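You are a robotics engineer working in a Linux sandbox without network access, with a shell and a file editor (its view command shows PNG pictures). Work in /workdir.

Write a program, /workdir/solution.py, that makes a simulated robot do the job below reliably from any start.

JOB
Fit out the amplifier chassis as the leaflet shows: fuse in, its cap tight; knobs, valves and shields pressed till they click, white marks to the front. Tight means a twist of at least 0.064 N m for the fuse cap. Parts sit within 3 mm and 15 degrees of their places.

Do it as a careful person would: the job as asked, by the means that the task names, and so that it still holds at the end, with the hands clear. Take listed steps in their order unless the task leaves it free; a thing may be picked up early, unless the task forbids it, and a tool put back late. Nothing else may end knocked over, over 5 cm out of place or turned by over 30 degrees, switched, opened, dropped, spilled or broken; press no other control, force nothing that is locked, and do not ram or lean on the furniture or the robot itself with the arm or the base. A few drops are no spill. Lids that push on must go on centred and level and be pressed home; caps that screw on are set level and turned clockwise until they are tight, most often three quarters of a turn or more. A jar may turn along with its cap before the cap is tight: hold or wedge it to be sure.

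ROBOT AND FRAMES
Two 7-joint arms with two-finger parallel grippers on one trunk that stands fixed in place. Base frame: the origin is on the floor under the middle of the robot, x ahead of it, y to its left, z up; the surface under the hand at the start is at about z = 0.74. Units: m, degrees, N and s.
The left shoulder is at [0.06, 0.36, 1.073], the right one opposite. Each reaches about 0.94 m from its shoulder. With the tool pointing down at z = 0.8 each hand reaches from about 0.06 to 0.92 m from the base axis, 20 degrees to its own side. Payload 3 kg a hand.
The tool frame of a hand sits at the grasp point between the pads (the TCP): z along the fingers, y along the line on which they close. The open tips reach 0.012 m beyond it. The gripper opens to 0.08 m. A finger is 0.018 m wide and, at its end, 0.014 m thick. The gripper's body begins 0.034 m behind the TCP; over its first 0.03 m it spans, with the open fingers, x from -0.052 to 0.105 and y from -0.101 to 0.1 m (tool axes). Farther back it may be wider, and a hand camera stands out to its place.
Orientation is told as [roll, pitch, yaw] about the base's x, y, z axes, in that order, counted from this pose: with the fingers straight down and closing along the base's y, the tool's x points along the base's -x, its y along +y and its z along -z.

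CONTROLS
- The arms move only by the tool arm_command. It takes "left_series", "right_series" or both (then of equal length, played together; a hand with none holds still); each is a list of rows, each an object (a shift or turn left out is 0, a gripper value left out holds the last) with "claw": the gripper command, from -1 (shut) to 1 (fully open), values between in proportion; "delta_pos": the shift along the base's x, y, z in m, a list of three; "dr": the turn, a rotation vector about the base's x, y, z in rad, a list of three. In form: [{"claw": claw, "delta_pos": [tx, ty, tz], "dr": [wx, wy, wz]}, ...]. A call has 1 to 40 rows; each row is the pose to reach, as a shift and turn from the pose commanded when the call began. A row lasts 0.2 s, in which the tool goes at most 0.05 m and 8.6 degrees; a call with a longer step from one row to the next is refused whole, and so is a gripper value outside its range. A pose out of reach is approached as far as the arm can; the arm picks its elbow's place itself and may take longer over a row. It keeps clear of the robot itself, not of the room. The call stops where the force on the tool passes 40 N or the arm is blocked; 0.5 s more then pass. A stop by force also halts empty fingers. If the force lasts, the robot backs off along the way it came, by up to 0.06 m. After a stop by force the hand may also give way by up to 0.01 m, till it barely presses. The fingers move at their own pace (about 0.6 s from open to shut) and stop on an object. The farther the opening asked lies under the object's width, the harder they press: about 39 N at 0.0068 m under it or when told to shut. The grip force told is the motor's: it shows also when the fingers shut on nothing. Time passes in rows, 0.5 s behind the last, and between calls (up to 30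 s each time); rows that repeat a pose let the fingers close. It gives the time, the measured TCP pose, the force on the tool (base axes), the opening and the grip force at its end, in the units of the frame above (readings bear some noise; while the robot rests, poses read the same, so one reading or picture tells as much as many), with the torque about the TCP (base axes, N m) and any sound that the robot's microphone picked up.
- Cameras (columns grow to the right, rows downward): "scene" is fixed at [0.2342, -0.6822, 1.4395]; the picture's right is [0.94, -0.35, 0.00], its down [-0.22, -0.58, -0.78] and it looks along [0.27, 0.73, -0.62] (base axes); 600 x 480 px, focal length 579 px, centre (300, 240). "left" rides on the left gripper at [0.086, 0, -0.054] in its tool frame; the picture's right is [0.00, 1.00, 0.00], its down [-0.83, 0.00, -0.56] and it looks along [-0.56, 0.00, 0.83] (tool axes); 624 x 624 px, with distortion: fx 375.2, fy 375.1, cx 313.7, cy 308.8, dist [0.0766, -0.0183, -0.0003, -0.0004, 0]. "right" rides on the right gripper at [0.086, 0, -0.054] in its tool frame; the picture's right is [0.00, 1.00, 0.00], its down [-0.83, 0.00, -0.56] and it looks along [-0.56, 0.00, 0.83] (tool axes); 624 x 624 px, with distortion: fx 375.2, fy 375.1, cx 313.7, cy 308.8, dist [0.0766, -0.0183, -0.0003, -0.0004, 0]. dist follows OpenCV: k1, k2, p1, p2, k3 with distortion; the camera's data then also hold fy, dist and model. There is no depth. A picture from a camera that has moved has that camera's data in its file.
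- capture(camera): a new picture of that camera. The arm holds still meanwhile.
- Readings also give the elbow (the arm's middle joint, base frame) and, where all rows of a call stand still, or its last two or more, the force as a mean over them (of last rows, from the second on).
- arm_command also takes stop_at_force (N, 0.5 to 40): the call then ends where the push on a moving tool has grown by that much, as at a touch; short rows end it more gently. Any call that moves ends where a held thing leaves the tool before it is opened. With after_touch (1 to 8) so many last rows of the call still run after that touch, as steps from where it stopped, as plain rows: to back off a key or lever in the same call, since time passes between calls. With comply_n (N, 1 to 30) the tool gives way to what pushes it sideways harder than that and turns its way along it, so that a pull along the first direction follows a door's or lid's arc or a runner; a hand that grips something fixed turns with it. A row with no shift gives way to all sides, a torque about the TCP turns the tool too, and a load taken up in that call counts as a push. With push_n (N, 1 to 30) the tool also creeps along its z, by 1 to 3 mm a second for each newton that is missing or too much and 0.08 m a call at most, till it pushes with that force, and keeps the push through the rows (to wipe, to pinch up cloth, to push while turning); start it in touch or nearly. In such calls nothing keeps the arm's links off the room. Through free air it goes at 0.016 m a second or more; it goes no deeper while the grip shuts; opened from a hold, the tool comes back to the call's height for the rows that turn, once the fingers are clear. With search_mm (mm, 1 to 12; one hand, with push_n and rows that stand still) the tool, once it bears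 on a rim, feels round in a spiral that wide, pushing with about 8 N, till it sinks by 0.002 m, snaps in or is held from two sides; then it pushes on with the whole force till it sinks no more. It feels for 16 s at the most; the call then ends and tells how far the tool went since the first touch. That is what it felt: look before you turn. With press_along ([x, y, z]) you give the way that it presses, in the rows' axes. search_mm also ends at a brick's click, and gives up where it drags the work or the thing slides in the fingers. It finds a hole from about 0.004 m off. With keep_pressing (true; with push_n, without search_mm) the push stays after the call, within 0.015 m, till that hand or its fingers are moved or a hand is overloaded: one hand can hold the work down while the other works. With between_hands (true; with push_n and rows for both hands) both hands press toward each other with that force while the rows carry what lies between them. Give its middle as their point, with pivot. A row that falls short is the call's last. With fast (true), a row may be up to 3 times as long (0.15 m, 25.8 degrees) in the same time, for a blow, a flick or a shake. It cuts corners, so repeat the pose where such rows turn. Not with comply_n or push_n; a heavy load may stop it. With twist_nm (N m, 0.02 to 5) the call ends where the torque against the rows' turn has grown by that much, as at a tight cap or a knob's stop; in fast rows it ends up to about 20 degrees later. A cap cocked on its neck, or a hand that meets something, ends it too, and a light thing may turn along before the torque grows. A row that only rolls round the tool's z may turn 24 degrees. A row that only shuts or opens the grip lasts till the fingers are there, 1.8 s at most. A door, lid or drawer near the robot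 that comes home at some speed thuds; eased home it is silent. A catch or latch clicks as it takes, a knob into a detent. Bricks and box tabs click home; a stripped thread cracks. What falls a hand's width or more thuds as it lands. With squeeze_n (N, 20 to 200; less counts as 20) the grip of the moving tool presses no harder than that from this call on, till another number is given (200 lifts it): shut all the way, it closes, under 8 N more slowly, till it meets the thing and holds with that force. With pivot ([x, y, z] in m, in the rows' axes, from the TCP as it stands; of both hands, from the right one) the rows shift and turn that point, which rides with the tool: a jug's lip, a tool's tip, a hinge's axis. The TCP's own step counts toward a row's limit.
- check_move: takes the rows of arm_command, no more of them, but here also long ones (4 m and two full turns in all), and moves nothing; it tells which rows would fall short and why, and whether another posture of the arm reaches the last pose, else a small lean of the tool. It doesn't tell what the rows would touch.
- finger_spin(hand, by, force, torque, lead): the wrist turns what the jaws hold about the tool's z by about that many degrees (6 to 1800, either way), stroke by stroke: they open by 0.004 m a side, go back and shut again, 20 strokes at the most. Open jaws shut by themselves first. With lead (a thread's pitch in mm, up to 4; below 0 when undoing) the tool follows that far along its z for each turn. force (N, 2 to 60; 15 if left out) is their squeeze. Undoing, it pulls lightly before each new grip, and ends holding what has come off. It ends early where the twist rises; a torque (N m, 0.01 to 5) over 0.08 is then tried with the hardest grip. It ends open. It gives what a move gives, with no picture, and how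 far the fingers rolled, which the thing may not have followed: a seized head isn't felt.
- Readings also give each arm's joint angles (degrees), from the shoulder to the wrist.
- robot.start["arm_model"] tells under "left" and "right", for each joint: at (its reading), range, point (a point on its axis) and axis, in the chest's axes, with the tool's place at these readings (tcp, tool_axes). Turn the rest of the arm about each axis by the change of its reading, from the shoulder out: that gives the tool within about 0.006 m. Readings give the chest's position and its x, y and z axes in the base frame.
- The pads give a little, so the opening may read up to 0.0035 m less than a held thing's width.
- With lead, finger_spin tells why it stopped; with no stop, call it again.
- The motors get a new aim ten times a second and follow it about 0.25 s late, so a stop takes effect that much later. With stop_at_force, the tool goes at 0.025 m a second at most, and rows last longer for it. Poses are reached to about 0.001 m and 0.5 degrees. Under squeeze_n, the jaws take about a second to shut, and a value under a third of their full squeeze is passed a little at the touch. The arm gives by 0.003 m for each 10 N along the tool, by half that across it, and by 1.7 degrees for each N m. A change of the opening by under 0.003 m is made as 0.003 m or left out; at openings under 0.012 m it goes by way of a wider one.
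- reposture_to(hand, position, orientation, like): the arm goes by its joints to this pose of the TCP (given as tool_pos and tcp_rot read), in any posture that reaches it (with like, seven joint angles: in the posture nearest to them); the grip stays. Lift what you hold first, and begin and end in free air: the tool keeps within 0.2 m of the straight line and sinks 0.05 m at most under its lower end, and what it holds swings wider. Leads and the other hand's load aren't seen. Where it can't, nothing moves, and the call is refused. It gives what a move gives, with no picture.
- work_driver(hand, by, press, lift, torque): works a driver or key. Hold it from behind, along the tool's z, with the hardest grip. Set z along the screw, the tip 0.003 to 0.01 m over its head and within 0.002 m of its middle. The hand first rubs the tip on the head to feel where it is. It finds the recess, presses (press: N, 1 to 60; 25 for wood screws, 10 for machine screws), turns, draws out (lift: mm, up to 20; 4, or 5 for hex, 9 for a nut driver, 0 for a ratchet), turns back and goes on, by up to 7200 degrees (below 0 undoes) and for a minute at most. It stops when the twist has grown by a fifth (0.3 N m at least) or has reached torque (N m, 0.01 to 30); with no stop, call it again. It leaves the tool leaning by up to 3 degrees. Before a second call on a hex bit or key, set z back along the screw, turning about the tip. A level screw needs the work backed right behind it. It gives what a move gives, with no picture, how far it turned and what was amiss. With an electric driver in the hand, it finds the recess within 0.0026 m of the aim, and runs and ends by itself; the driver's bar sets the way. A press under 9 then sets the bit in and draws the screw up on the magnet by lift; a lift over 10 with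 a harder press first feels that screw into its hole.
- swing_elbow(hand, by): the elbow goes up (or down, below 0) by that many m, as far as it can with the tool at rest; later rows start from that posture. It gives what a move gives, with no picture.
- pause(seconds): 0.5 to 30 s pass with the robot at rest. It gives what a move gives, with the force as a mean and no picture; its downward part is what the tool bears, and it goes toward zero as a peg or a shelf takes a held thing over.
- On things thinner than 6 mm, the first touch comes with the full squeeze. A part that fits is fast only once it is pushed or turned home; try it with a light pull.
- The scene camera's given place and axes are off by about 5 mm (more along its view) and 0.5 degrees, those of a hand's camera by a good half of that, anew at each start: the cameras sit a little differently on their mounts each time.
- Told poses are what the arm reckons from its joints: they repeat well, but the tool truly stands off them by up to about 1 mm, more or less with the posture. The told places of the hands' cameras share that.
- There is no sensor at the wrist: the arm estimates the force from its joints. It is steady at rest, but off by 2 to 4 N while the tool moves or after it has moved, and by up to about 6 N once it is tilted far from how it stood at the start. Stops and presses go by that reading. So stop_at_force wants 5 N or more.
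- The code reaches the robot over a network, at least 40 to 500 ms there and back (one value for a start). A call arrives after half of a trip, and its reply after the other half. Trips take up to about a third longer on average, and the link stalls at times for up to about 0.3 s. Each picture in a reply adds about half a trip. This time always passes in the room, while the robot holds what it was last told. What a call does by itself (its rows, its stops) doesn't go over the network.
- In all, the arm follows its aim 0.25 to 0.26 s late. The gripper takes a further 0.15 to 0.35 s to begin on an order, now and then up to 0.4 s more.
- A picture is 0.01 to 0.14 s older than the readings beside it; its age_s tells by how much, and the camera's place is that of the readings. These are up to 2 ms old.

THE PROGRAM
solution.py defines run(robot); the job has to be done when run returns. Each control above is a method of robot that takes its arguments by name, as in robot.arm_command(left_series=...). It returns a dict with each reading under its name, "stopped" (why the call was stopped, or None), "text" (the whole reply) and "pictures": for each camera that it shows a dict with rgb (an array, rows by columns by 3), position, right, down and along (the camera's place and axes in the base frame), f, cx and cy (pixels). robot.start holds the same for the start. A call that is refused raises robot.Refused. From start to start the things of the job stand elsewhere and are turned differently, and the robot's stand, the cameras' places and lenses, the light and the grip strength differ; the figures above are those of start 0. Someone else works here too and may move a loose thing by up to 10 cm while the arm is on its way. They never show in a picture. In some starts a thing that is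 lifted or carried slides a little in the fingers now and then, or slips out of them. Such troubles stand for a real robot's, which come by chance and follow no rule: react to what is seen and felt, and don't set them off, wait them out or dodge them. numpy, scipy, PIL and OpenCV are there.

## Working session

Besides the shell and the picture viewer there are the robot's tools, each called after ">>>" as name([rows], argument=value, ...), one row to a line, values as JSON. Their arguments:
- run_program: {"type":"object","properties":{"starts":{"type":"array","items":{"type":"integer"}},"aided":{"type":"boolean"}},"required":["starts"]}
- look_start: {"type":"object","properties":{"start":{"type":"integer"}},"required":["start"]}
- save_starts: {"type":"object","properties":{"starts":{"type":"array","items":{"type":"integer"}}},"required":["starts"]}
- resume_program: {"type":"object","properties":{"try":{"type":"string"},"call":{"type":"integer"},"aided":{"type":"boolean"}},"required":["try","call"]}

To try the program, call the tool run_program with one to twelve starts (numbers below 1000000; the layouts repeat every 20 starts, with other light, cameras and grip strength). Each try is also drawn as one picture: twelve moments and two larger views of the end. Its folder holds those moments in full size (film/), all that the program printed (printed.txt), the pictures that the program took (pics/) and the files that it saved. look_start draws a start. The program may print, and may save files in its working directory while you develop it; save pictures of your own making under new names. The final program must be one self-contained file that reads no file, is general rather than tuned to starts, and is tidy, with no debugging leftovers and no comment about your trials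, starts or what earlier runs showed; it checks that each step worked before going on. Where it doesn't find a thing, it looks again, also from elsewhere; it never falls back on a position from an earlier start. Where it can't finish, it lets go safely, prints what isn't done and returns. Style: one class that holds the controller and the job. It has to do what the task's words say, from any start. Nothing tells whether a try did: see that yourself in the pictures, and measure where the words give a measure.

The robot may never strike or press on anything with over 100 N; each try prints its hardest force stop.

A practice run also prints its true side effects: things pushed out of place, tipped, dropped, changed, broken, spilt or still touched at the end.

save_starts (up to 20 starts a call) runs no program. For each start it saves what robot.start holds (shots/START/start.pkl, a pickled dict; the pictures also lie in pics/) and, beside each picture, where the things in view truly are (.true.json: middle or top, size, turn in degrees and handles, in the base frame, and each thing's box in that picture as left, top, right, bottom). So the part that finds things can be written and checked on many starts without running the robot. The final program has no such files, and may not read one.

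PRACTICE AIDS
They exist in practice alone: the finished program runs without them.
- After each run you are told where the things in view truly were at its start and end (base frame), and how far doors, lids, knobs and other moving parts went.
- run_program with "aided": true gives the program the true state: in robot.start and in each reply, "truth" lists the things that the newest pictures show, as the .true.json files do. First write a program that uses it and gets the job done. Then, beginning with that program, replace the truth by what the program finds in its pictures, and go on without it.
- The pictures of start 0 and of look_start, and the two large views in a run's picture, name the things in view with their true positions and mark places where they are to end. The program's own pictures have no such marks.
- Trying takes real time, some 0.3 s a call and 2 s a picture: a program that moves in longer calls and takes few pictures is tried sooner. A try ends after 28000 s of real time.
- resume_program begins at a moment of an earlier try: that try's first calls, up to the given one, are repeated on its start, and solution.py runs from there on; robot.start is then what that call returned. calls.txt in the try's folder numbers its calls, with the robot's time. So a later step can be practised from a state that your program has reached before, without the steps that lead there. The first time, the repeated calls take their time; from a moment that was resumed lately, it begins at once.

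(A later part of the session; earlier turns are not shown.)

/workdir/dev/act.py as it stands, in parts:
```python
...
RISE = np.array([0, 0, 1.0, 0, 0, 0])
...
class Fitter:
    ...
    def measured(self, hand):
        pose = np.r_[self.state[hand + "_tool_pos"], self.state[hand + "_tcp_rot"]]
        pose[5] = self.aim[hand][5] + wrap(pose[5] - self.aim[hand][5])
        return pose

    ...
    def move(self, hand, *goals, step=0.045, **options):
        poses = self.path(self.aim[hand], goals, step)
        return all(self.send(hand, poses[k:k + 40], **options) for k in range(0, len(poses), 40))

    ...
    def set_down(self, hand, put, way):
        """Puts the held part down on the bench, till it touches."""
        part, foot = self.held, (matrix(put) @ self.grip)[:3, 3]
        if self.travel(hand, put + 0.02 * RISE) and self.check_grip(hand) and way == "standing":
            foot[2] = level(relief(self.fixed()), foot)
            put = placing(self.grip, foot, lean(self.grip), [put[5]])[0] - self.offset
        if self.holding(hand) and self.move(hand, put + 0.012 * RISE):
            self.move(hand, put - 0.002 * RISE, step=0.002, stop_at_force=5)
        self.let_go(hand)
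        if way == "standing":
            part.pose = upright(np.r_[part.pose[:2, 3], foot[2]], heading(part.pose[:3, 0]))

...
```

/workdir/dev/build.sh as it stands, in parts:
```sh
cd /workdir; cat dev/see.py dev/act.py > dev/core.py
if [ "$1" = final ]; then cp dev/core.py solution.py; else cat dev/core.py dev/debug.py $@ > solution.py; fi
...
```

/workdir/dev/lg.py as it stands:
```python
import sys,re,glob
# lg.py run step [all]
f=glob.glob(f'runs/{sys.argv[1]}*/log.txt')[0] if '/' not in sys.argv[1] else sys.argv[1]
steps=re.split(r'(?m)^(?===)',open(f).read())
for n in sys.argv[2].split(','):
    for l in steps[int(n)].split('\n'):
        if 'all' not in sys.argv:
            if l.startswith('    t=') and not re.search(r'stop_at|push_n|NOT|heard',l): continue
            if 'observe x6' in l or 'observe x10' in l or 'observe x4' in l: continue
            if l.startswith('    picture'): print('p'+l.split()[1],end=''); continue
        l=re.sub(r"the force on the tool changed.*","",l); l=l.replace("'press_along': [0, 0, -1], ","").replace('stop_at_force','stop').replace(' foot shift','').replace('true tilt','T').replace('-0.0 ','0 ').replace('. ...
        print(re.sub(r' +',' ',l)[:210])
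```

>>> run_program(starts=[250,252,253,254,255,256], aided=true)

```text
start 250: the program ran to its end; ended at 673 s after 398 calls; force stops 0; side effects: none; picture: runs/035_start250/film.png
truly, at the start (base frame, m): black pointer knob middle [0.45, 0.11, 0.757], turned -90.0 degrees; black pointer knob middle [0.45, -0.06, 0.757], turned -55.0 degrees; black pointer knob middle [0.45, 0.053, 0.757], turned -120.0 degrees; red pointer knob middle [0.45, -0.004, 0.757], turned -80.0 degrees; small valve middle [0.46, 0.245, 0.779], turned -90.0 degrees; valve shield middle [0.46, 0.32, 0.779], turned -90.0 degrees; small valve middle [0.52, 0.245, 0.779], turned -120.0 degrees; valve shield middle [0.52, 0.32, 0.779], turned -90.0 degrees; small valve middle [0.58, 0.245, 0.779], turned -75.0 degrees; valve shield middle [0.58, 0.32, 0.779], turned -90.0 degrees; power valve middle [0.605, -0.208, 0.8], turned -70.0 degrees; power valve middle [0.535, -0.208, 0.8], turned -90.0 degrees; rectifier valve middle [0.465, -0.208, 0.792], turned -125.0 degrees; fuse cap middle [0.575, -0.347, 0.75], turned -7.0 degrees; amplifier chassis middle [0.59, 0.02, 0.806], turned -90.0 degrees; leaflet middle [0.864, -0.049, 0.873], turned -84.0 degrees
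truly, at the end (base frame, m): black pointer knob middle [0.535, 0.02, 0.813], turned -90.0 degrees; black pointer knob middle [0.535, 0.13, 0.813], turned -90.0 degrees; black pointer knob middle [0.535, 0.075, 0.813], turned -90.0 degrees; red pointer knob middle [0.535, -0.035, 0.813], turned -90.0 degrees; small valve middle [0.584, 0.02, 0.83], turned -90.0 degrees; valve shield middle [0.584, 0.02, 0.832], turned -90.0 degrees; small valve middle [0.584, 0.075, 0.83], turned -90.0 degrees; valve shield middle [0.584, 0.075, 0.832], turned -91.0 degrees; small valve middle [0.584, 0.13, 0.83], turned -90.0 degrees; valve shield middle [0.584, 0.13, 0.832], turned -90.0 degrees; power valve middle [0.638, 0.023, 0.853], turned -88.0 degrees; power valve middle [0.638, 0.078, 0.853], turned -90.0 degrees; rectifier valve middle [0.638, -0.032, 0.845], turned -89.0 degrees; fuse cap middle [0.584, -0.055, 0.825], turned 18.0 degrees; amplifier chassis middle [0.59, 0.02, 0.806], turned -90.0 degrees; brown parts board middle [0.55, 0.02, 0.752], turned -90.0 degrees
t=366 fuse cap (-0.006, -0.075) ok after 2 plans; t=404 not seated small valve; t=428 small valve (-0.006, 0.0) ok after 2 plans; inspect min 0.63 
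bls bl bl re fu U fu .06 .14 .30 .44 sms sm sm sm sh sh sh re po po | fitted 15 sim 673s real 943s

start 252: the program ran to its end; ended at 608 s after 378 calls; force stops 0; side effects: none; picture: runs/035_start252/film.png
truly, at the start (base frame, m): black pointer knob middle [0.466, 0.15, 0.757], turned 145.0 degrees; black pointer knob middle [0.45, -0.01, 0.757], turned -55.0 degrees; black pointer knob middle [0.469, 0.091, 0.757], turned -10.0 degrees; red pointer knob middle [0.45, 0.046, 0.757], turned -80.0 degrees; small valve middle [0.46, 0.295, 0.779], turned -90.0 degrees; valve shield middle [0.46, 0.37, 0.779], turned -90.0 degrees; small valve middle [0.52, 0.295, 0.779], turned -120.0 degrees; valve shield middle [0.52, 0.37, 0.779], turned -90.0 degrees; small valve middle [0.58, 0.295, 0.779], turned -75.0 degrees; valve shield middle [0.58, 0.37, 0.779], turned -90.0 degrees; power valve middle [0.605, -0.158, 0.8], turned -70.0 degrees; power valve middle [0.535, -0.158, 0.8], turned -90.0 degrees; rectifier valve middle [0.465, -0.158, 0.792], turned -125.0 degrees; fuse cap middle [0.595, -0.263, 0.761], turned -155.0 degrees; amplifier chassis middle [0.59, 0.07, 0.806], turned -90.0 degrees; leaflet middle [0.844, 0.032, 0.873], turned -94.0 degrees
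truly, at the end (base frame, m): black pointer knob middle [0.535, 0.125, 0.813], turned -91.0 degrees; black pointer knob middle [0.535, 0.18, 0.813], turned -90.0 degrees; black pointer knob middle [0.535, 0.07, 0.813], turned -89.0 degrees; red pointer knob middle [0.535, 0.015, 0.813], turned -89.0 degrees; small valve middle [0.584, 0.07, 0.83], turned -90.0 degrees; valve shield middle [0.584, 0.07, 0.832], turned -90.0 degrees; small valve middle [0.584, 0.125, 0.83], turned -91.0 degrees; valve shield middle [0.584, 0.125, 0.832], turned -89.0 degrees; small valve middle [0.584, 0.18, 0.83], turned -90.0 degrees; valve shield middle [0.584, 0.18, 0.832], turned -92.0 degrees; power valve middle [0.638, 0.073, 0.853], turned -86.0 degrees; power valve middle [0.638, 0.128, 0.853], turned -91.0 degrees; rectifier valve middle [0.638, 0.018, 0.845], turned -91.0 degrees; fuse cap middle [0.584, -0.005, 0.825], turned -155.0 degrees; amplifier chassis middle [0.59, 0.07, 0.806], turned -90.0 degrees; brown parts board middle [0.55, 0.07, 0.752], turned -90.0 degrees
t=523 slid rectifier [ 0.2 -0.   0. ] lean -0 spin 6; inspect min 0.64 
bl bl bls re fu fu .37 .06 .12 .21 sm sm sm shs shs shs re po po | fitted 15 sim 608s real 828s

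start 253: the program ran to its end; ended at 666 s after 364 calls; force stops 0; side effects: none; picture: runs/035_start253/film.png
truly, at the start (base frame, m): long fuse middle [0.515, -0.185, 0.765], turned -90.0 degrees; black pointer knob middle [0.5, 0.21, 0.757], turned -90.0 degrees; black pointer knob middle [0.5, 0.04, 0.757], turned -55.0 degrees; black pointer knob middle [0.5, 0.153, 0.757], turned -120.0 degrees; red pointer knob middle [0.5, 0.096, 0.757], turned -80.0 degrees; small valve middle [0.51, 0.345, 0.779], turned -90.0 degrees; valve shield middle [0.51, 0.42, 0.779], turned -90.0 degrees; small valve middle [0.57, 0.345, 0.779], turned -120.0 degrees; valve shield middle [0.57, 0.42, 0.779], turned -90.0 degrees; small valve middle [0.63, 0.345, 0.779], turned -75.0 degrees; valve shield middle [0.63, 0.42, 0.779], turned -90.0 degrees; power valve middle [0.655, -0.108, 0.8], turned -70.0 degrees; power valve middle [0.585, -0.108, 0.8], turned -90.0 degrees; rectifier valve middle [0.515, -0.108, 0.792], turned -125.0 degrees; fuse cap middle [0.478, -0.002, 0.761], turned 157.0 degrees; amplifier chassis middle [0.64, 0.12, 0.806], turned -90.0 degrees
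truly, at the end (base frame, m): black pointer knob middle [0.585, 0.23, 0.813], turned -89.0 degrees; black pointer knob middle [0.585, 0.12, 0.813], turned -90.0 degrees; black pointer knob middle [0.585, 0.175, 0.813], turned -90.0 degrees; red pointer knob middle [0.585, 0.065, 0.813], turned -90.0 degrees; small valve middle [0.634, 0.12, 0.83], turned -91.0 degrees; valve shield middle [0.634, 0.12, 0.832], turned -90.0 degrees; small valve middle [0.634, 0.175, 0.83], turned -91.0 degrees; valve shield middle [0.634, 0.175, 0.832], turned -90.0 degrees; small valve middle [0.634, 0.23, 0.83], turned -90.0 degrees; valve shield middle [0.634, 0.23, 0.832], turned -90.0 degrees; power valve middle [0.688, 0.123, 0.853], turned -87.0 degrees; power valve middle [0.688, 0.178, 0.853], turned -90.0 degrees; rectifier valve middle [0.688, 0.068, 0.845], turned -93.0 degrees; fuse cap middle [0.634, 0.045, 0.825], turned 157.0 degrees; amplifier chassis middle [0.64, 0.12, 0.806], turned -90.0 degrees; brown parts board middle [0.6, 0.12, 0.752], turned -90.0 degrees
t=645 slid power valve [ 0.1 -0.   0. ] lean 0 spin 6; inspect min 0.60 
bl bl bl re fu fu .19 .20 .28 sm sm sm sh shs shs re po po | fitted 15 sim 666s real 858s

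start 254: the program ran to its end; ended at 784 s after 409 calls; force stops 0; side effects: chassis shield0 on the floor; picture: runs/035_start254/film.png
truly, at the start (base frame, m): long fuse middle [0.465, -0.285, 0.765], turned -90.0 degrees; black pointer knob middle [0.45, 0.11, 0.757], turned -90.0 degrees; black pointer knob middle [0.45, -0.06, 0.757], turned -55.0 degrees; black pointer knob middle [0.464, 0.067, 0.757], turned -170.0 degrees; red pointer knob middle [0.46, -0.003, 0.757], turned 173.0 degrees; small valve middle [0.46, 0.245, 0.779], turned -90.0 degrees; valve shield middle [0.444, 0.304, 0.764], turned -125.0 degrees; small valve middle [0.52, 0.245, 0.779], turned -120.0 degrees; valve shield middle [0.52, 0.32, 0.779], turned -90.0 degrees; small valve middle [0.58, 0.245, 0.779], turned -75.0 degrees; valve shield middle [0.58, 0.32, 0.779], turned -90.0 degrees; power valve middle [0.605, -0.208, 0.8], turned -70.0 degrees; power valve middle [0.535, -0.208, 0.8], turned -90.0 degrees; rectifier valve middle [0.465, -0.208, 0.792], turned -125.0 degrees; fuse cap middle [0.429, -0.133, 0.761], turned -53.0 degrees; amplifier chassis middle [0.59, 0.02, 0.806], turned -90.0 degrees
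truly, at the end (base frame, m): black pointer knob middle [0.535, 0.13, 0.813], turned -90.0 degrees; black pointer knob middle [0.535, 0.075, 0.813], turned -90.0 degrees; black pointer knob middle [0.535, 0.02, 0.813], turned -91.0 degrees; red pointer knob middle [0.535, -0.035, 0.813], turned -90.0 degrees; small valve middle [0.584, 0.02, 0.83], turned -90.0 degrees; valve shield middle [0.465, 0.33, 0.015], turned -96.0 degrees; small valve middle [0.584, 0.075, 0.83], turned -87.0 degrees; valve shield middle [0.584, 0.02, 0.832], turned -90.0 degrees; small valve middle [0.584, 0.13, 0.83], turned -90.0 degrees; valve shield middle [0.584, 0.075, 0.832], turned -90.0 degrees; power valve middle [0.605, -0.208, 0.8], turned -70.0 degrees; power valve middle [0.535, -0.208, 0.8], turned -90.0 degrees; rectifier valve middle [0.465, -0.208, 0.792], turned -125.0 degrees; fuse cap middle [0.584, -0.055, 0.825], turned -67.0 degrees; amplifier chassis middle [0.59, 0.02, 0.806], turned -90.0 degrees; brown parts board middle [0.55, 0.02, 0.752], turned -90.0 degrees
t=603 ['heard: thud, thud']; t=773 shield (-0.006, 0.11) FAILED after 6 plans; inspect min 0.63 
bl bl bl re fus fu .18 .08 .28 .13 sm sm sm shs shs U U | fitted 11 sim 784s real 982s

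start 255: the program ran to its end; ended at 630 s after 375 calls; force stops 0; side effects: none; picture: runs/035_start255/film.png
truly, at the start (base frame, m): long fuse middle [0.565, -0.335, 0.765], turned -90.0 degrees; black pointer knob middle [0.55, 0.06, 0.757], turned -90.0 degrees; black pointer knob middle [0.55, -0.11, 0.757], turned -55.0 degrees; black pointer knob middle [0.553, -0.01, 0.757], turned 143.0 degrees; red pointer knob middle [0.564, -0.066, 0.757], turned 114.0 degrees; small valve middle [0.56, 0.195, 0.779], turned -90.0 degrees; valve shield middle [0.56, 0.27, 0.779], turned -90.0 degrees; small valve middle [0.62, 0.195, 0.779], turned -120.0 degrees; valve shield middle [0.62, 0.27, 0.779], turned -90.0 degrees; small valve middle [0.68, 0.195, 0.779], turned -75.0 degrees; valve shield middle [0.68, 0.27, 0.779], turned -90.0 degrees; power valve middle [0.705, -0.258, 0.8], turned -70.0 degrees; power valve middle [0.635, -0.258, 0.8], turned -90.0 degrees; rectifier valve middle [0.565, -0.258, 0.792], turned -125.0 degrees; fuse cap middle [0.681, -0.379, 0.761], turned 7.0 degrees; amplifier chassis middle [0.69, -0.03, 0.806], turned -90.0 degrees
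truly, at the end (base frame, m): black pointer knob middle [0.635, 0.025, 0.813], turned -90.0 degrees; black pointer knob middle [0.635, 0.08, 0.813], turned -88.0 degrees; black pointer knob middle [0.635, -0.03, 0.813], turned -90.0 degrees; red pointer knob middle [0.635, -0.085, 0.813], turned -90.0 degrees; small valve middle [0.684, -0.03, 0.83], turned -89.0 degrees; valve shield middle [0.684, -0.03, 0.832], turned -92.0 degrees; small valve middle [0.684, 0.025, 0.83], turned -92.0 degrees; valve shield middle [0.684, 0.025, 0.832], turned -90.0 degrees; small valve middle [0.684, 0.08, 0.83], turned -89.0 degrees; valve shield middle [0.684, 0.08, 0.832], turned -90.0 degrees; power valve middle [0.738, -0.027, 0.853], turned -90.0 degrees; power valve middle [0.738, 0.028, 0.853], turned -90.0 degrees; rectifier valve middle [0.738, -0.082, 0.845], turned -93.0 degrees; fuse cap middle [0.684, -0.105, 0.825], turned 7.0 degrees; amplifier chassis middle [0.69, -0.03, 0.806], turned -90.0 degrees; brown parts board middle [0.65, -0.03, 0.752], turned -90.0 degrees
inspect min 0.59 
bls bl bls res fu fus .22 .29 .31 sm sm sm shs shs sh re po po | fitted 15 sim 630s real 901s

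start 256: the program ran to its end; ended at 692 s after 442 calls; force stops 0; side effects: none; picture: runs/035_start256/film.png
truly, at the start (base frame, m): long fuse middle [0.365, -0.385, 0.765], turned -90.0 degrees; black pointer knob middle [0.35, 0.01, 0.757], turned -90.0 degrees; black pointer knob middle [0.35, -0.16, 0.757], turned -55.0 degrees; black pointer knob middle [0.35, -0.047, 0.757], turned -120.0 degrees; red pointer knob middle [0.364, -0.12, 0.757], turned -96.0 degrees; small valve middle [0.36, 0.145, 0.779], turned -90.0 degrees; valve shield middle [0.364, 0.234, 0.764], turned -40.0 degrees; small valve middle [0.42, 0.145, 0.779], turned -120.0 degrees; valve shield middle [0.42, 0.22, 0.779], turned -90.0 degrees; small valve middle [0.48, 0.145, 0.779], turned -75.0 degrees; valve shield middle [0.48, 0.22, 0.779], turned -90.0 degrees; power valve middle [0.505, -0.308, 0.8], turned -70.0 degrees; power valve middle [0.435, -0.308, 0.8], turned -90.0 degrees; rectifier valve middle [0.365, -0.308, 0.792], turned -125.0 degrees; fuse cap middle [0.278, -0.301, 0.75], turned -95.0 degrees; amplifier chassis middle [0.49, -0.08, 0.806], turned -90.0 degrees
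truly, at the end (base frame, m): black pointer knob middle [0.435, 0.03, 0.813], turned -90.0 degrees; black pointer knob middle [0.435, -0.08, 0.813], turned -91.0 degrees; black pointer knob middle [0.435, -0.025, 0.813], turned -90.0 degrees; red pointer knob middle [0.434, -0.135, 0.813], turned -89.0 degrees; small valve middle [0.484, -0.08, 0.83], turned -91.0 degrees; valve shield middle [0.484, 0.03, 0.832], turned 137.0 degrees; small valve middle [0.484, -0.025, 0.83], turned -92.0 degrees; valve shield middle [0.484, -0.08, 0.832], turned -90.0 degrees; small valve middle [0.484, 0.03, 0.83], turned -93.0 degrees; valve shield middle [0.484, -0.025, 0.832], turned -90.0 degrees; power valve middle [0.538, -0.078, 0.853], turned -90.0 degrees; power valve middle [0.538, -0.023, 0.853], turned -88.0 degrees; rectifier valve middle [0.538, -0.133, 0.845], turned -89.0 degrees; fuse cap middle [0.483, -0.155, 0.825], turned 178.0 degrees; amplifier chassis middle [0.49, -0.08, 0.806], turned -90.0 degrees; brown parts board middle [0.45, -0.08, 0.752], turned -90.0 degrees
truly, parts that move: teal mailer right inner wall turns from 90 (shut) to 0 (open) degrees: 0 at the start, 0 to 0 on the way, 0 at the end
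t=392 fuse cap (-0.006, -0.075) ok after 3 plans; t=431 slid small valve [-0.2  0.   9.2] lean 0 spin 3; t=606 shield (-0.006, 0.11) ok after 3 plans; t=617 slid rectifier [ 0.9 -0.   3.9] lean 0 spin 4; inspect min 0.65 
bl bl bl re fu U fu .16 .33 .22 sm sm sm shs sh U sh re po po | fitted 15 sim 692s real 998s
```

```bash
cd /workdir && python dev/lg.py 035_start254 12 all | grep -v "observe x[0-9][0-9]\|observe x[3-9]" | cut -c1-230 | head -60
```

```text
== shield (-0.006, 0.11)
 plan 6.7s shield rel [-146.2 283.8 762.7] tilt 90 mark -164 | err [-3.7 9.5 -1.3] T 90 mark -164 left cost 9.3 standing final False [420.7 297.2 767.2 | 0 -50 15.5] -> [434.5 215.9 803 | 0 40 0.0]
 t=564.5 l n8 [420.7 297.2 867.2 | 0 -50 15.5] err [-0.9 0.8 0.3 | 0 -0.2 -0.0] F [-3.5, -0.8, 2.0] Tz -0.16 w 0.0421 0.0426 
 picture 64 offset [-0.2 -0.19 -0.67]
 observe x1 q 0.62 shield rel [-142.4 274.3 762.7] tilt 89.1 mark -164 | err [ 0.1 -0.1 -1.3] T 90 mark -164
 t=566.6 l n2 [424.5 287.6 802.2 | 0 -50 15.5] err [-0.3 0.1 -1.1 | 0.1 -0.1 -0.0] F [-3.8, -0.1, 2.5] Tz -0.24 w 0.0421 
 picture 65 offset [-0.69 0.18 0.41]
 observe x1 q 0.72 shield rel [-143. 274.3 763.8] tilt 88.7 mark -164 | err [-0.4 -0.1 -0.2] T 90 mark -164
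 observe x2 q 0.64 shield rel [-143.7 274. 763.7] tilt 88.8 mark -164 | err [-1.2 -0.3 -0.3] T 90 mark -164
 t=570.5 l n10 [400 500 1100 | 0 0 0.0] err [-1.1 0.5 -0.3 | 0 0 -0.1] F [0.0, -0.9, -0.1] Tz -0.14 w 0.0421 
 unwound True left [126.1, 80.2, -53.9, 154.2, 155.5, 20.8, -44.5] [-22.6, -33.5, 0.2, 146.5, 0.1, 67.1, -22.6] [399.8 500.2 1100.2 | -0.1 0.2 -0.1]
 plan 13.9s shield rel [-143.7 274. 763.7] tilt 88.8 mark -164 | err [-1.2 -0.3 -0.3] T 90 mark -164 left cost 10.6 standing final False [423.2 287.4 774.1 | 0 -50 15.5] -> [439.9 215.9 803.2 | 0 38.8 0.0]
 t=584.6 l n8 [423.2 287.4 874.1 | 0 -50 15.5] err [-0.1 0.9 -0.3 | 0 -0.1 0.3] F [-1.5, -0.2, 2.3] Tz -0.18 w 0.0421 0.0426 
 picture 66 offset [-0.62 -0.7 -0.45]
 observe x1 q 0.63 shield rel [-142.4 274.1 762.8] tilt 90 mark -164 | err [ 0.1 -0.2 -1.2] T 90 mark -164
 t=586.5 l n2 [424.5 287.5 808.2 | 0 -50 15.5] err [0.2 -0.1 -0.8 | -0.1 -0.2 0.3] F [-3.0, -0.6, 2.8] Tz -0.11 w 0.0421 
 picture 67 offset [-0.42 -0.19 0.32]
 observe x1 q 0.57 shield rel [-142.7 274.3 763.6] tilt 89 mark -164 | err [-0.2 -0. -0.4] T 90 mark -164
 observe x2 q 0.59 shield rel [-143.8 273.7 763.8] tilt 89.3 mark -165 | err [-1.3 -0.7 -0.2] T 90 mark -164
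 t=589.7 l n5 [423.4 287.3 770.7 | 0 -50 15.3] err [0 0.4 0 | 0 0 -0.2] F [-2.2, 0.2, 1.2] Tz -0.17 w 0.0421 {'stop': 10} 
 t=591.7 l n1 [423.4 287.3 770.7 | 0 -50 15.3] err [0 0.4 0.1 | 0 0 -0.2] F [-2.2, 0.3, 1.2] Tz -0.18 w 0.0278 0 
 picture 68 offset [-0.59 -0.33 -0.57]
 took lens -0.02 lean 38.2 shield rel [-143.4 274.1 763.3] tilt 88.2 mark -165 | err [-0.9 -0.3 -0.7] T 89 mark -165
 t=596.6 l n17 [439.9 215.9 823.2 | 0 38.8 0.0] err [-0.2 0 -0.4 | 0 0 0.1] F [2.4, -1.0, -0.7] Tz -0.27 w 0.0278 
 picture 69 offset [-0.81 -0.35 -0.02]
 track q 1.16 [-0.17 0. -0.14] lean 38.2->38.2 spin 0 shield rel [-156.8 196.1 798.5] tilt 0.7 mark -179 | err [-1.3 -0.3 0.5] T 1 mark -133
 t=598.4 l n1 [440 216.3 815.9 | 0 38.2 0.0] err [0.3 0 0 | 0.2 -0.1 0.2] F [2.0, -3.5, 0.3] Tz -0.29 w 0.0278 
 t=599.9 l n8 [440 216.3 801.9 | 0 38.2 0.0] err [0.4 -0.1 12.2 | 0.2 -0.2 0.2] F [1.5, -3.2, 0.6] Tz -0.27 w 0.0278 {'stop': 5} ["stopped in row 3 (left hand): 
 t=601.4 l n1 [440.4 216.2 814.1 | 0.2 38 0.2] err [0 0 0 | 0 0 0.0] F [1.4, -3.0, 0.3] Tz -0.27 w 0.0367 0.0366 
 t=602.9 l n3 [440.4 216.2 854.1 | 0.2 38 0.2] err [-0.7 0.5 -0.3 | 0 -0.1 0.0] F [4.1, -2.4, -2.7] Tz -0.45 w 0.0367 ['heard: thud, thud'] 
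 t=605.9 l n11 [400 500 1100 | 0 0 0.0] err [-0.9 0.2 -0.3 | 0 0.3 0.0] F [0.1, -3.7, -1.2] Tz -0.15 w 0.0367 
 unwound True left [-101.4, -40.4, 115.7, 125.7, 40.0, 84.1, -14.5] [-22.6, -33.6, 0.1, 146.8, 0.2, 66.8, -22.7] [400 500.2 1099.7 | -0.1 -0.1 0.0]
 plan 8.3s shield rel [-155.6 196.3 779.5] tilt 0 mark -179 | err [-150.1 141. -52.5] T 0 mark -180 left cost 1.3 standing final True [433.9 216 803 | 0 0 30.0] -> [583.4 129.6 856 | 0 0 30.0]
 t=614 l n9 [433.9 216 903 | 0 0 30.0] err [-0.3 -0.3 -0.3 | 0.3 0 -0.2] F [-0.5, -2.0, 1.0] Tz -0.06 w 0.0428 0.0426 
 picture 70 offset [-0.76 -0.31 -0.29]
 observe x1 q -0.35 shield rel [-156.6 206.1 779.5] tilt 0 mark -179 | err [-151.1 150.8 -52.5] T 0 mark -180
 t=617 l n6 [499.4 350.8 975 | 0 15 -0.1] err [-0.4 0.5 0.2 | 0 -0.2 0.1] F [1.2, -2.8, -0.4] Tz -0.2 w 0.0798 0.08 
 picture 71 offset [-0.74 -0.37 -0.49]
 t=619.6 l n5 [499.3 200.8 975 | 0 15 -0.1] err [0 -0.2 0 | 0 -0.2 0.1] F [0.1, -1.8, -2.1] Tz -0.13 w 0.0798 0.08 
 picture 72 offset [-0.44 -0.07 -0.58]
 t=622 l n5 [499.1 50.8 975 | 0 15 -0.1] err [-0.2 0.3 0.3 | 0.1 -0.2 0.2] F [-0.2, -1.5, -0.4] Tz -0.24 w 0.0798 0.08 
 picture 73 offset [-0.72 -0.13 -0.67]
 t=626.1 l n13 [400 500 1100 | 0 0 0.0] err [-0.3 0.5 -0.5 | 0 0.1 -0.1] F [0.0, -1.7, 0.8] Tz -0.24 w 0.0798 
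 t=628.5 r n7 [498.7 -309.2 975 | 0 15 -0.1] err [0.4 0.4 0.1 | 0.1 -0.1 0.4] F [1.6, -1.4, 1.5] Tz -0.3 w 0.08 0.08 
 picture 74 offset [-0.4 0.96 -0.03]
 t=631.2 r n5 [498.9 -159.2 975 | 0 15 -0.1] err [0.9 0.4 0.3 | 0.1 -0.1 0.4] F [0.5, -1.8, 0.1] Tz -0.11 w 0.08 0.08 
 picture 75 offset [-0.43 0.85 0.44]
 t=633.6 r n5 [499 -9.2 975 | 0 15 -0.1] err [0.7 0.2 0.5 | 0.1 0 0.4] F [1.1, -1.7, 1.2] Tz -0.15 w 0.08 0.08 
 picture 76 offset [-0.41 0.49 0.27]
 stock 2s: 4 loose
 t=642.8 r n14 [400 -500 1100 | 0 0 0.0] err [0.4 -0.4 0.3 | 0.2 0 0.0] F [0.6, 1.7, 1.8] Tz 0.15 w 0.08 
 plan 9.2s shield rel [-189.2 463.9 753.5] tilt 89.7 mark 178 | err [-183.5 408.6 -78.5] T 0 mark -180 left cost 8.1 standing final False [377 484.4 758.2 | 0 -50 -2.0] -> [434.6 215.9 803 | 0 39.7 0.0]
 t=647 l n8 [377 484.4 858.2 | 0 -50 -2.0] err [-0.3 -0.2 -0.2 | 0 0.1 -0.1] F [-1.7, 1.5, 2.6] Tz -0.29 w 0.0428 0.0426 
 picture 77 offset [-0.54 -0.41 -0.33]
 observe x1 q -0.63 shield rel [-188.2 459.4 753.7] tilt 86.4 mark 175 | err [-182.5 404.1 -78.3] T 0 mark -180
 t=648.8 l n1 [377 484.4 881.5 | 0 -50 -2.0] err [0 -0.3 0.3 | -0.2 0.2 -0.0] F [-2.7, 2.5, -0.5] Tz -0.36 w 0.0428 
 t=652.1 l n10 [499.4 350.8 975 | 0 15 -0.1] err [-0.4 0.2 0.3 | -0.1 0.1 0.2] F [0.7, -2.3, -1.9] Tz -0.13 w 0.0798 0.08 
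 picture 78 offset [-0.88 -0.04 -0.59]
 t=654.6 l n5 [499.3 200.8 975 | 0 15 -0.1] err [0.4 0.1 -0.1 | -0.1 0 0.1] F [1.4, -1.7, -0.6] Tz -0.18 w 0.0798 0.08 
 picture 79 offset [-1.14 -0.39 -0.56]
```

```bash
cd /workdir && grep -h "t=599.9" runs/035_start254/log.txt | cut -c150-700; for f in runs/0[23]*/log.txt; do grep -H "'stop_at_force': 5}" $f; done | sed -E "s/runs\/([0-9]+_start[0-9]+).*\| ([-0-9. ]+)\] err \[([-0-9. ]+) \|.*F (\[[^]]*\]).* w ([0-9.]+).*'stop_at_force': 5\} *(.{0,22}).*/\1 \2 | \3 \4 \5 \6/" | awk '{print $8, $0}' | sort -n | cut -c1-120 | awk 'NR<6 || NR%6==0 || $1>2.9' | tail -42
```

```text
topped in row 3 (left hand): the force on the tool changed by as much as was asked; the commanded pose now lies on the row's line, as far along as the tool got"] NOT
-0.2 033_start232 0.0 55.0 -80.0 | 0.1 -0.3 -0.2 [2.1, -1.9, 4.3] 0.005 
-0.0 032_start232 0.0 0.4 0.0 | 0.4 0.4 -0.0 [0.8, -0.6, 2.1] 0.0278 
0.3 032_start235 0.0 0.3 0.0 | -0.2 -0.5 0.3 [-0.4, 0.9, 1.3] 0.029 ['stops so far: 1, the
0.4 028_start187 0.0 1.9 0.0 | -0.1 0.3 0.4 [1.3, 0.8, 2.0] 0.0186 ["stopped in row 8 (ri
0.4 032_start232 0.0 15.0 40.0 | 0.3 0.4 0.4 [1.1, 0.4, 2.5] 0.0189 
0.4 032_start235 0.0 0.1 -30.0 | 0.5 0.3 0.4 [0.7, 0.9, 0.6] 0.0288 ['stops so far: 1, the
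0.8 033_start233 0.0 -37.3 0.0 | -0.9 0.0 0.8 [1.4, 0.8, 1.8] 0.0196 
1.3 030_start210 0.0 -45.4 0.0 | 0.0 0.0 1.3 [-0.8, 0.7, 4.5] 0.0194 ["stopped in row 8 (ri
1.6 028_start187 0.0 1.1 -140.0 | -0.1 0.1 1.6 [-0.1, 0.3, -0.5] 0.0196 ["stopped in row 8 (le
1.7 032_start232 0.0 -8.4 0.0 | 0.5 -0.7 1.7 [0.5, 1.6, 2.5] 0.0278 ["stopped in row 8 (le
1.9 033_start235 0.0 0.2 0.0 | -0.3 -0.1 1.9 [-1.1, 1.1, 6.0] 0.0202 
2.0 033_start230 0.0 -44.8 0.0 | 0.3 0.8 2.0 [-1.6, -3.5, 3.2] 0.0196 
2.2 031_start222 0.0 54.6 -120.0 | -1.3 -0.7 2.2 [0.0, -1.9, -1.2] 0.0279 ["stopped in row 8 (le
2.5 032_start235 0.0 -0.0 0.0 | 0.6 0.3 2.5 [0.1, 0.5, 1.9] 0.029 ["stopped in row 8 (ri
2.8 028_start182 0.0 -41.4 0.0 | -0.7 -0.1 2.8 [1.2, -1.5, 1.8] 0.0279 ["stopped in row 8 (le
3.0 028_start182 0.0 -57.1 0.0 | 1.1 0.6 3.0 [1.2, -1.8, 1.2] 0.0287 ["stopped in row 8 (ri
3.0 030_start217 0.0 3.1 0.0 | -0.7 -0.0 3.0 [-1.8, 1.3, 1.6] 0.0281 ["stopped in row 8 (le
3.0 031_start227 0.0 -43.7 0.0 | 0.2 -0.5 3.0 [1.5, 0.0, -1.9] 0.0197 ["stopped in row 8 (ri
3.0 032_start232 0.0 2.0 0.0 | -0.5 0.6 3.0 [0.9, -0.5, 3.7] 0.0317 ["stopped in row 8 (le
3.0 032_start235 0.0 1.3 60.0 | -0.5 1.5 3.0 [0.0, 1.3, 2.7] 0.0286 ['stops so far: 1, the
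3.1 034_start249 0.0 -47.0 0.0 | -0.6 0.7 3.1 [3.1, 1.3, 3.7] 0.0282 ["stopped in row 8 (le
3.3 030_start214 0.0 40.8 0.0 | -0.4 -0.3 3.3 [1.2, -0.6, 0.6] 0.0284 ["stopped in row 8 (le
3.3 035_start256 0.0 55.1 -60.0 | -0.3 -0.1 3.3 [-5.5, -2.0, -0.9] 0.0197 ["stopped in row 8 (ri
3.7 024_start160 0.0 -45.9 0.0 | -0.6 0.2 3.7 [3.1, -0.7, 4.9] 0.0281 ["stopped in row 7 (le
3.7 030_start206 0.0 -42.4 0.0 | -0.4 0.0 3.7 [0.1, 1.6, -1.7] 0.0193 ["stopped in row 8 (ri
3.9 029_start206 0.0 -50.4 0.0 | -1.0 1.1 3.9 [-3.0, 2.3, 1.2] 0.0277 ["stopped in row 8 (le
4.2 024_start176 0.0 56.7 -140.0 | 0.2 -0.2 4.2 [-3.3, 0.4, -1.1] 0.0194 ["stopped in row 8 (le
4.2 032_start232 0.0 54.5 -60.0 | 0.9 0.1 4.2 [2.6, -3.4, 2.7] 0.0195 ["stopped in row 8 (ri
4.3 032_start235 0.0 0.2 60.0 | 0.2 -0.5 4.3 [-0.3, 0.5, 1.7] 0.0286 ['stops so far: 1, the
4.5 028_start183 0.0 56.7 -60.0 | 0.1 0.1 4.5 [-2.4, -0.9, -1.0] 0.0196 ["stopped in row 8 (ri
4.5 028_start187 0.0 44.4 -60.0 | 0.1 0.6 4.5 [1.4, -0.4, 1.5] 0.0198 ["stopped in row 8 (ri
4.7 029_start210 0.0 45.3 -40.0 | 0.6 -0.0 4.7 [-1.2, 1.5, 1.7] 0.0194 ["stopped in row 8 (ri
4.7 030_start208 0.0 -35.7 0.0 | -0.7 0.2 4.7 [0.4, 0.4, 2.1] 0.028 ["stopped in row 8 (le
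4.8 034_start251 0.0 -31.9 0.0 | -0.6 0.6 4.8 [-0.8, -1.1, 0.8] 0.0197 ["stopped in row 7 (ri
12.2 035_start254 0.0 38.2 0.0 | 0.4 -0.1 12.2 [1.5, -3.2, 0.6] 0.0278 ["stopped in row 3 (le
```

```bash
cd /workdir && python - <<'E'
s=open('dev/act.py').read()
old="""            self.move(hand, put - 0.002 * RISE, step=0.002, stop_at_force=5)
"""
new="""            for force in (6, 7, 9):  # the force reading is rough, so a touch counts only near the bench
                if self.measured(hand)[2] > put[2] + 0.003:
                    self.move(hand, put - 0.002 * RISE, step=0.002, stop_at_force=force)
"""
assert old in s; s=s.replace(old,new); open('dev/act.py','w').write(s)
E
python dev/lg.py 035_start250 7 | cut -c1-200 | head -40; python dev/lg.py 035_start256 6 | cut -c1-200 | head -40
```

```text
== small valve (-0.006, 0.0)
 plan 0.9s small valve rel [-130.2 224.6 778.8] tilt 0 mark -178 | err [ 0.7 0.3 -0.2] T 0 mark -180 left cost 0 standing final True [460.7 245.3 797 | 0 0 0.0] -> [584.7 20.5 849 | 0 0 -2.3]
p45 observe x1 q 1.01 small valve rel [-130.4 225.2 778.8] tilt 0 mark -179 | err [ 0.6 0.8 -0.2] T 0 mark -180
p46 observe x1 q 1.01 small valve rel [-130.5 225. 778.8] tilt 0 mark -179 | err [ 0.4 0.6 -0.2] T 0 mark -180
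 observe x2 q 1.01 small valve rel [-130.5 225. 778.7] tilt 0 mark -179 | err [ 0.5 0.7 -0.3] T 0 mark -180
 t=373.4 l n5 [459.7 244.8 797.8 | 0 0 0.0] err [0.8 0.1 0 | 0.1 0.1 -0.1] F [0.6, 0.9, 0.9] Tz 0.15 w 0.0338 {'stop': 10} 
p47 took lens -0.01 lean 0.1 small valve rel [-130.5 225.1 779.1] tilt 0.4 mark -180 | err [0.4 0.8 0.1] T 0 mark -180
p48 track q 1.00 [-0.22 0. -0. ] lean 0.1->0.1 spin 0.3 small valve rel [ -5.6 -0.5 851. ] tilt 0.4 mark 180 | err [ 0.1 -0. -0. ] T 1 mark -180
 ticks 6 shift [ 0.04 -0.11] yaw -0.09 
 t=381.1 l n11 [584.6 20 849.3 | 0 0.1 -0.1] err [-0.1 -0.5 4.4 | 0.1 0.1 -0.0] F [1.6, 1.1, 1.2] Tz 0.09 w 0.0197 {'stop': 6} ["stopped in row 11 (left hand): 
 t=382.8 l n5 [584.5 19.5 853.7 | 0.1 0.2 -0.1] err [0.2 0 0 | 0 0.1 -0.1] F [-2.3, 1.7, 7.7] Tz 0.1 w 0.0197 {'push_n': 8} 
 t=399.6 l n3 [584.7 19.5 853.7 | 0.1 0.3 -0.2] err [-4.7 2 -4.6 | -1.9 -1.2 -1.5] F [9.3, -6.1, 7.2] Tz 0.08 w 0.0197 {'push_n': 10, 'search_mm': 5} ['the left tool went since the first touch: [-0.00
 entered True foot 803.8
 t=403.1 l n3 [580 21.5 889.4 | -1.8 -0.7 -1.7] err [-3.8 2.8 -5.3 | 0.6 0.9 0.0] F [2.6, 0.8, -0.7] Tz -0.08 w 0.0278 NOT
p49 ticks 7 shift [ 0.1 -0.11] yaw -0.09 
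 seated False q 1.00 dz -0.9 small valve rel [ -6. 0. 829.9] tilt 0 mark -169 | err [ 0.9 0.3 -1.1] T 0 mark -169
 plan 1.4s small valve rel [ -6. 0. 829.9] tilt 0 mark -169 | err [ 0.9 0.3 -1.1] T 0 mark -169 left cost 0.1 standing final True [584.9 20.3 848.1 | 0 0 10.0] -> [584.9 20.3 849 | 0 0 -1.3]
p50 observe x1 q 0.99 small valve rel [ -6.4 -0.1 829.9] tilt 0 mark -170 | err [ 0.5 0.2 -1.1] T 0 mark -169
p51 observe x1 q 1.05 small valve rel [ -5.9 0.1 829.9] tilt 0 mark -170 | err [ 1. 0.4 -1.1] T 0 mark -169
 observe x2 q 1.02 small valve rel [ -6. 0.1 829.9] tilt 0 mark -170 | err [ 0.9 0.4 -1.1] T 0 mark -169
 t=410.6 l n5 [584.2 19.6 848.9 | 0 0 10.0] err [-0.2 0.1 0.7 | 0.1 0.2 0.1] F [-0.4, 2.1, -0.2] Tz 0.09 w 0.0338 {'stop': 10} 
p52 took lens -0.00 lean 0.2 small valve rel [ -5.8 0.1 830.1] tilt 0.4 mark -169 | err [ 1.1 0.4 -0.9] T 0 mark -169
p53 track q 0.94 [0.05 0. 0. ] lean 0.2->0.2 spin 0.4 small valve rel [ -6.1 0.2 850.8] tilt 0.4 mark 180 | err [ 1.8 0.5 -1.2] T 0 mark -180
 ticks 6 shift [-0.25 0.43] yaw -0.09 
 t=417.2 l n11 [583.3 19.9 850.6 | 0 0.2 -0.7] err [0.2 -0.1 0.6 | 0.1 -0.3 0.1] F [3.0, 0.9, -0.5] Tz 0.24 w 0.0197 {'stop': 6} 
 entered True foot 804.6
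p54 ticks 7 shift [ 0.38 -0. ] yaw -0.09 
 seated True q 1.07 dz -0.3 small valve rel [ -6. 0. 830.4] tilt 0 mark 179 | err [ 1. 0.7 -0.6] T 0 mark -180
 t=427.3 l n22 [584.2 20 849 | 0 0 0.0] err [0.4 -0.9 20.7 | 0 -0.4 0.3] F [1.0, 0.3, 2.6] Tz 0.11 w 0 {'stop': 28} ['heard: snap', "stopped in row 18 (left hand): 

== fuse cap (-0.006, -0.075)
 unreachable right [269.4 -300.3 758.4 | 0 -45 -6.7] [434.6 -376.6 770.1 | 0 44.1 -60.0]
 unreachable right [269.4 -300.3 758.4 | 0 -45 -6.7] [269.4 -300.3 758.4 | 0 -45 -6.7]
 unreachable right [269.4 -300.3 758.4 | 0 -35 -6.7] [434.6 -376.6 770.1 | 0 54.1 -60.0]
 unreachable right [269.4 -300.3 758.4 | 0 -35 -6.7] [269.4 -300.3 758.4 | 0 -35 -6.7]
 unreachable left [269.4 -300.3 758.4 | 0 -45 -6.7] [324.9 -85 770.1 | 0 44.1 -140.0]
 unreachable left [269.4 -300.3 758.4 | 0 -45 -6.7] [269.4 -300.3 758.4 | 0 -45 -6.7]
 unreachable left [269.4 -300.3 758.4 | 0 -35 -6.7] [321.8 33.3 770.1 | 0 54.1 -120.0]
 unreachable left [269.4 -300.3 758.4 | 0 -35 -6.7] [269.4 -300.3 758.4 | 0 -35 -6.7]
 unreachable right [269.4 -300.3 758.4 | 0 45 173.3] [323.2 -80.3 770.1 | 0 -44.1 0.0]
 unreachable right [269.4 -300.3 758.4 | 0 45 173.3] [269.4 -300.3 758.4 | 0 45 173.3]
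 unreachable left [269.4 -300.3 758.4 | 0 45 -186.7] [323.2 -80.3 770.1 | 0 -44.1 0.0]
 unreachable left [269.4 -300.3 758.4 | 0 45 -186.7] [269.4 -300.3 758.4 | 0 45 -186.7]
 unreachable right [269.4 -300.3 758.4 | 0 35 173.3] [323.2 -80.3 770.1 | 0 -54.1 0.0]
 unreachable right [269.4 -300.3 758.4 | 0 35 173.3] [269.4 -300.3 758.4 | 0 35 173.3]
 unreachable right [269.4 -300.3 757.9 | 0 55 173.3] [323.7 -80.3 770.1 | 0 -34.1 0.0]
 unreachable right [269.4 -300.3 757.9 | 0 55 173.3] [269.4 -300.3 757.9 | 0 55 173.3]
 unreachable left [269.4 -300.3 758.4 | 0 35 -186.7] [323.2 -80.3 770.1 | 0 -54.1 0.0]
 unreachable left [269.4 -300.3 758.4 | 0 35 -186.7] [269.4 -300.3 758.4 | 0 35 -186.7]
 unreachable left [269.4 -300.3 757.9 | 0 55 -186.7] [323.7 -80.3 770.1 | 0 -34.1 0.0]
 unreachable left [269.4 -300.3 757.9 | 0 55 -186.7] [269.4 -300.3 757.9 | 0 55 -186.7]
 plan 85.7s fuse cap rel [-212.2 -221.5 750.8] tilt 89.1 mark 173 | err [ 0.5 -0.4 0.8] T 90 mark 175 left cost 0.1 lying final False [275.3 -301 754.8 | 0 0 -6.7] -> [327.3 -80.3 764 | 0 -0.9 0.0]
p36 observe x1 q 0.93 fuse cap rel [-213.4 -221.2 750.5] tilt 90.1 mark 175 | err [-0.6 -0. 0.5] T 90 mark 175
p37 observe x1 q 0.82 fuse cap rel [-213.4 -220.9 750.7] tilt 90 mark 175 | err [-0.6 0.2 0.7] T 90 mark 175
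 observe x2 q 0.88 fuse cap rel [-213.4 -221. 750.5] tilt 89.9 mark 175 | err [-0.6 0.1 0.5] T 90 mark 175
 t=226.9 l n5 [274.5 -301.2 755.4 | 0 0 -4.7] err [-0.7 0.4 -0.4 | 0.1 -0.1 -0.2] F [-0.9, 2.5, -0.7] Tz -0.07 w 0.034 {'stop': 10} 
p38 took lens -0.00 lean 89.6 fuse cap rel [-213.5 -220.7 750.4] tilt 89.7 mark 175 | err [-0.7 0.4 0.4] T 90 mark 175
p39 track q 1.27 [ 0.01 0. -0. ] lean 89.6->89.6 spin 0 fuse cap rel [-159.7 0.3 778.8] tilt 90.4 mark 180 | err [-1.2 0.4 -0.2] T 91 mark -180
 t=234.5 l n8 [327.3 -80.3 762 | 0 -0.9 0.0] err [0 -0.3 2.3 | 0 0.1 -0.1] F [-0.1, 2.8, -1.1] Tz -0.03 w 0.0197 {'stop': 5} ["stopped in row 8 (left hand): 
 unreachable right [321.8 -80.2 767.4 | 0 -45 -0.1] [434.7 -376.8 769.9 | 0 45.4 -60.0]
 unreachable right [321.8 -80.2 767.4 | 0 -45 -0.1] [321.8 -80.2 767.4 | 0 -45 -0.1]
 plan 7.3s fuse cap rel [-159.5 -0.4 759.8] tilt 90.4 mark 180 | err [-1. -1.2 0.8] T 90 mark -180 right cost 8.9 standing final False [321.8 -80.2 767.4 | 0 -35 -0.1] -> [434.7 -376.8 769.9 | 0 55.4 
p40 observe x1 q 1.28 fuse cap rel [-158.1 1. 759.6] tilt 90.1 mark -180 | err [0.4 0.2 0.6] T 90 mark -180
p41 observe x1 q 1.34 fuse cap rel [-158.9 1. 759.5] tilt 90.5 mark -179 | err [-0.4 0.2 0.5] T 90 mark -180
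 observe x2 q 1.32 fuse cap rel [-158. 1. 759.3] tilt 90 mark -180 | err [0.5 0.2 0.3] T 90 mark -180
 t=252.8 r n5 [322.7 -79.4 767.4 | 0 -35 0.3] err [-0.6 -0.3 -0.1 | 0.4 0.2 -0.4] F [-0.3, 1.9, 4.1] Tz -0.02 w 0.0342 {'stop': 10} 
p42 took lens -0.04 lean 55.1 fuse cap rel [-158.7 0.7 760.6] tilt 89.8 mark -180 | err [-0.2 0.9 0.6] T 90 mark -180
p43 track q 1.62 [0.3 0. 0.43] lean 55.1->55.1 spin 0 fuse cap rel [ -60. -290.2 781.3] tilt 0.7 mark 117 | err [-0.2 0.1 1.3] T 1 mark 150
 t=262.2 r n8 [434.7 -377.7 767.8 | 0 55.1 -60.0] err [-0.3 -0.1 3.3 | -0.3 -0.2 -0.4] F [-5.5, -2.0, -0.9] Tz -0.38 w 0.0197 {'stop': 5} ["stopped in row 8 (right hand): 
 unwound True right [-138.4, -49.6, 119.7, 128.0, 62.4, 100.5, -4.0] [-22.7, -33.6, 0.4, 146.8, 0.0, 66.7, -22.5] [399.9 -500.1 1099.7 | -0.2 0 0.0]
```

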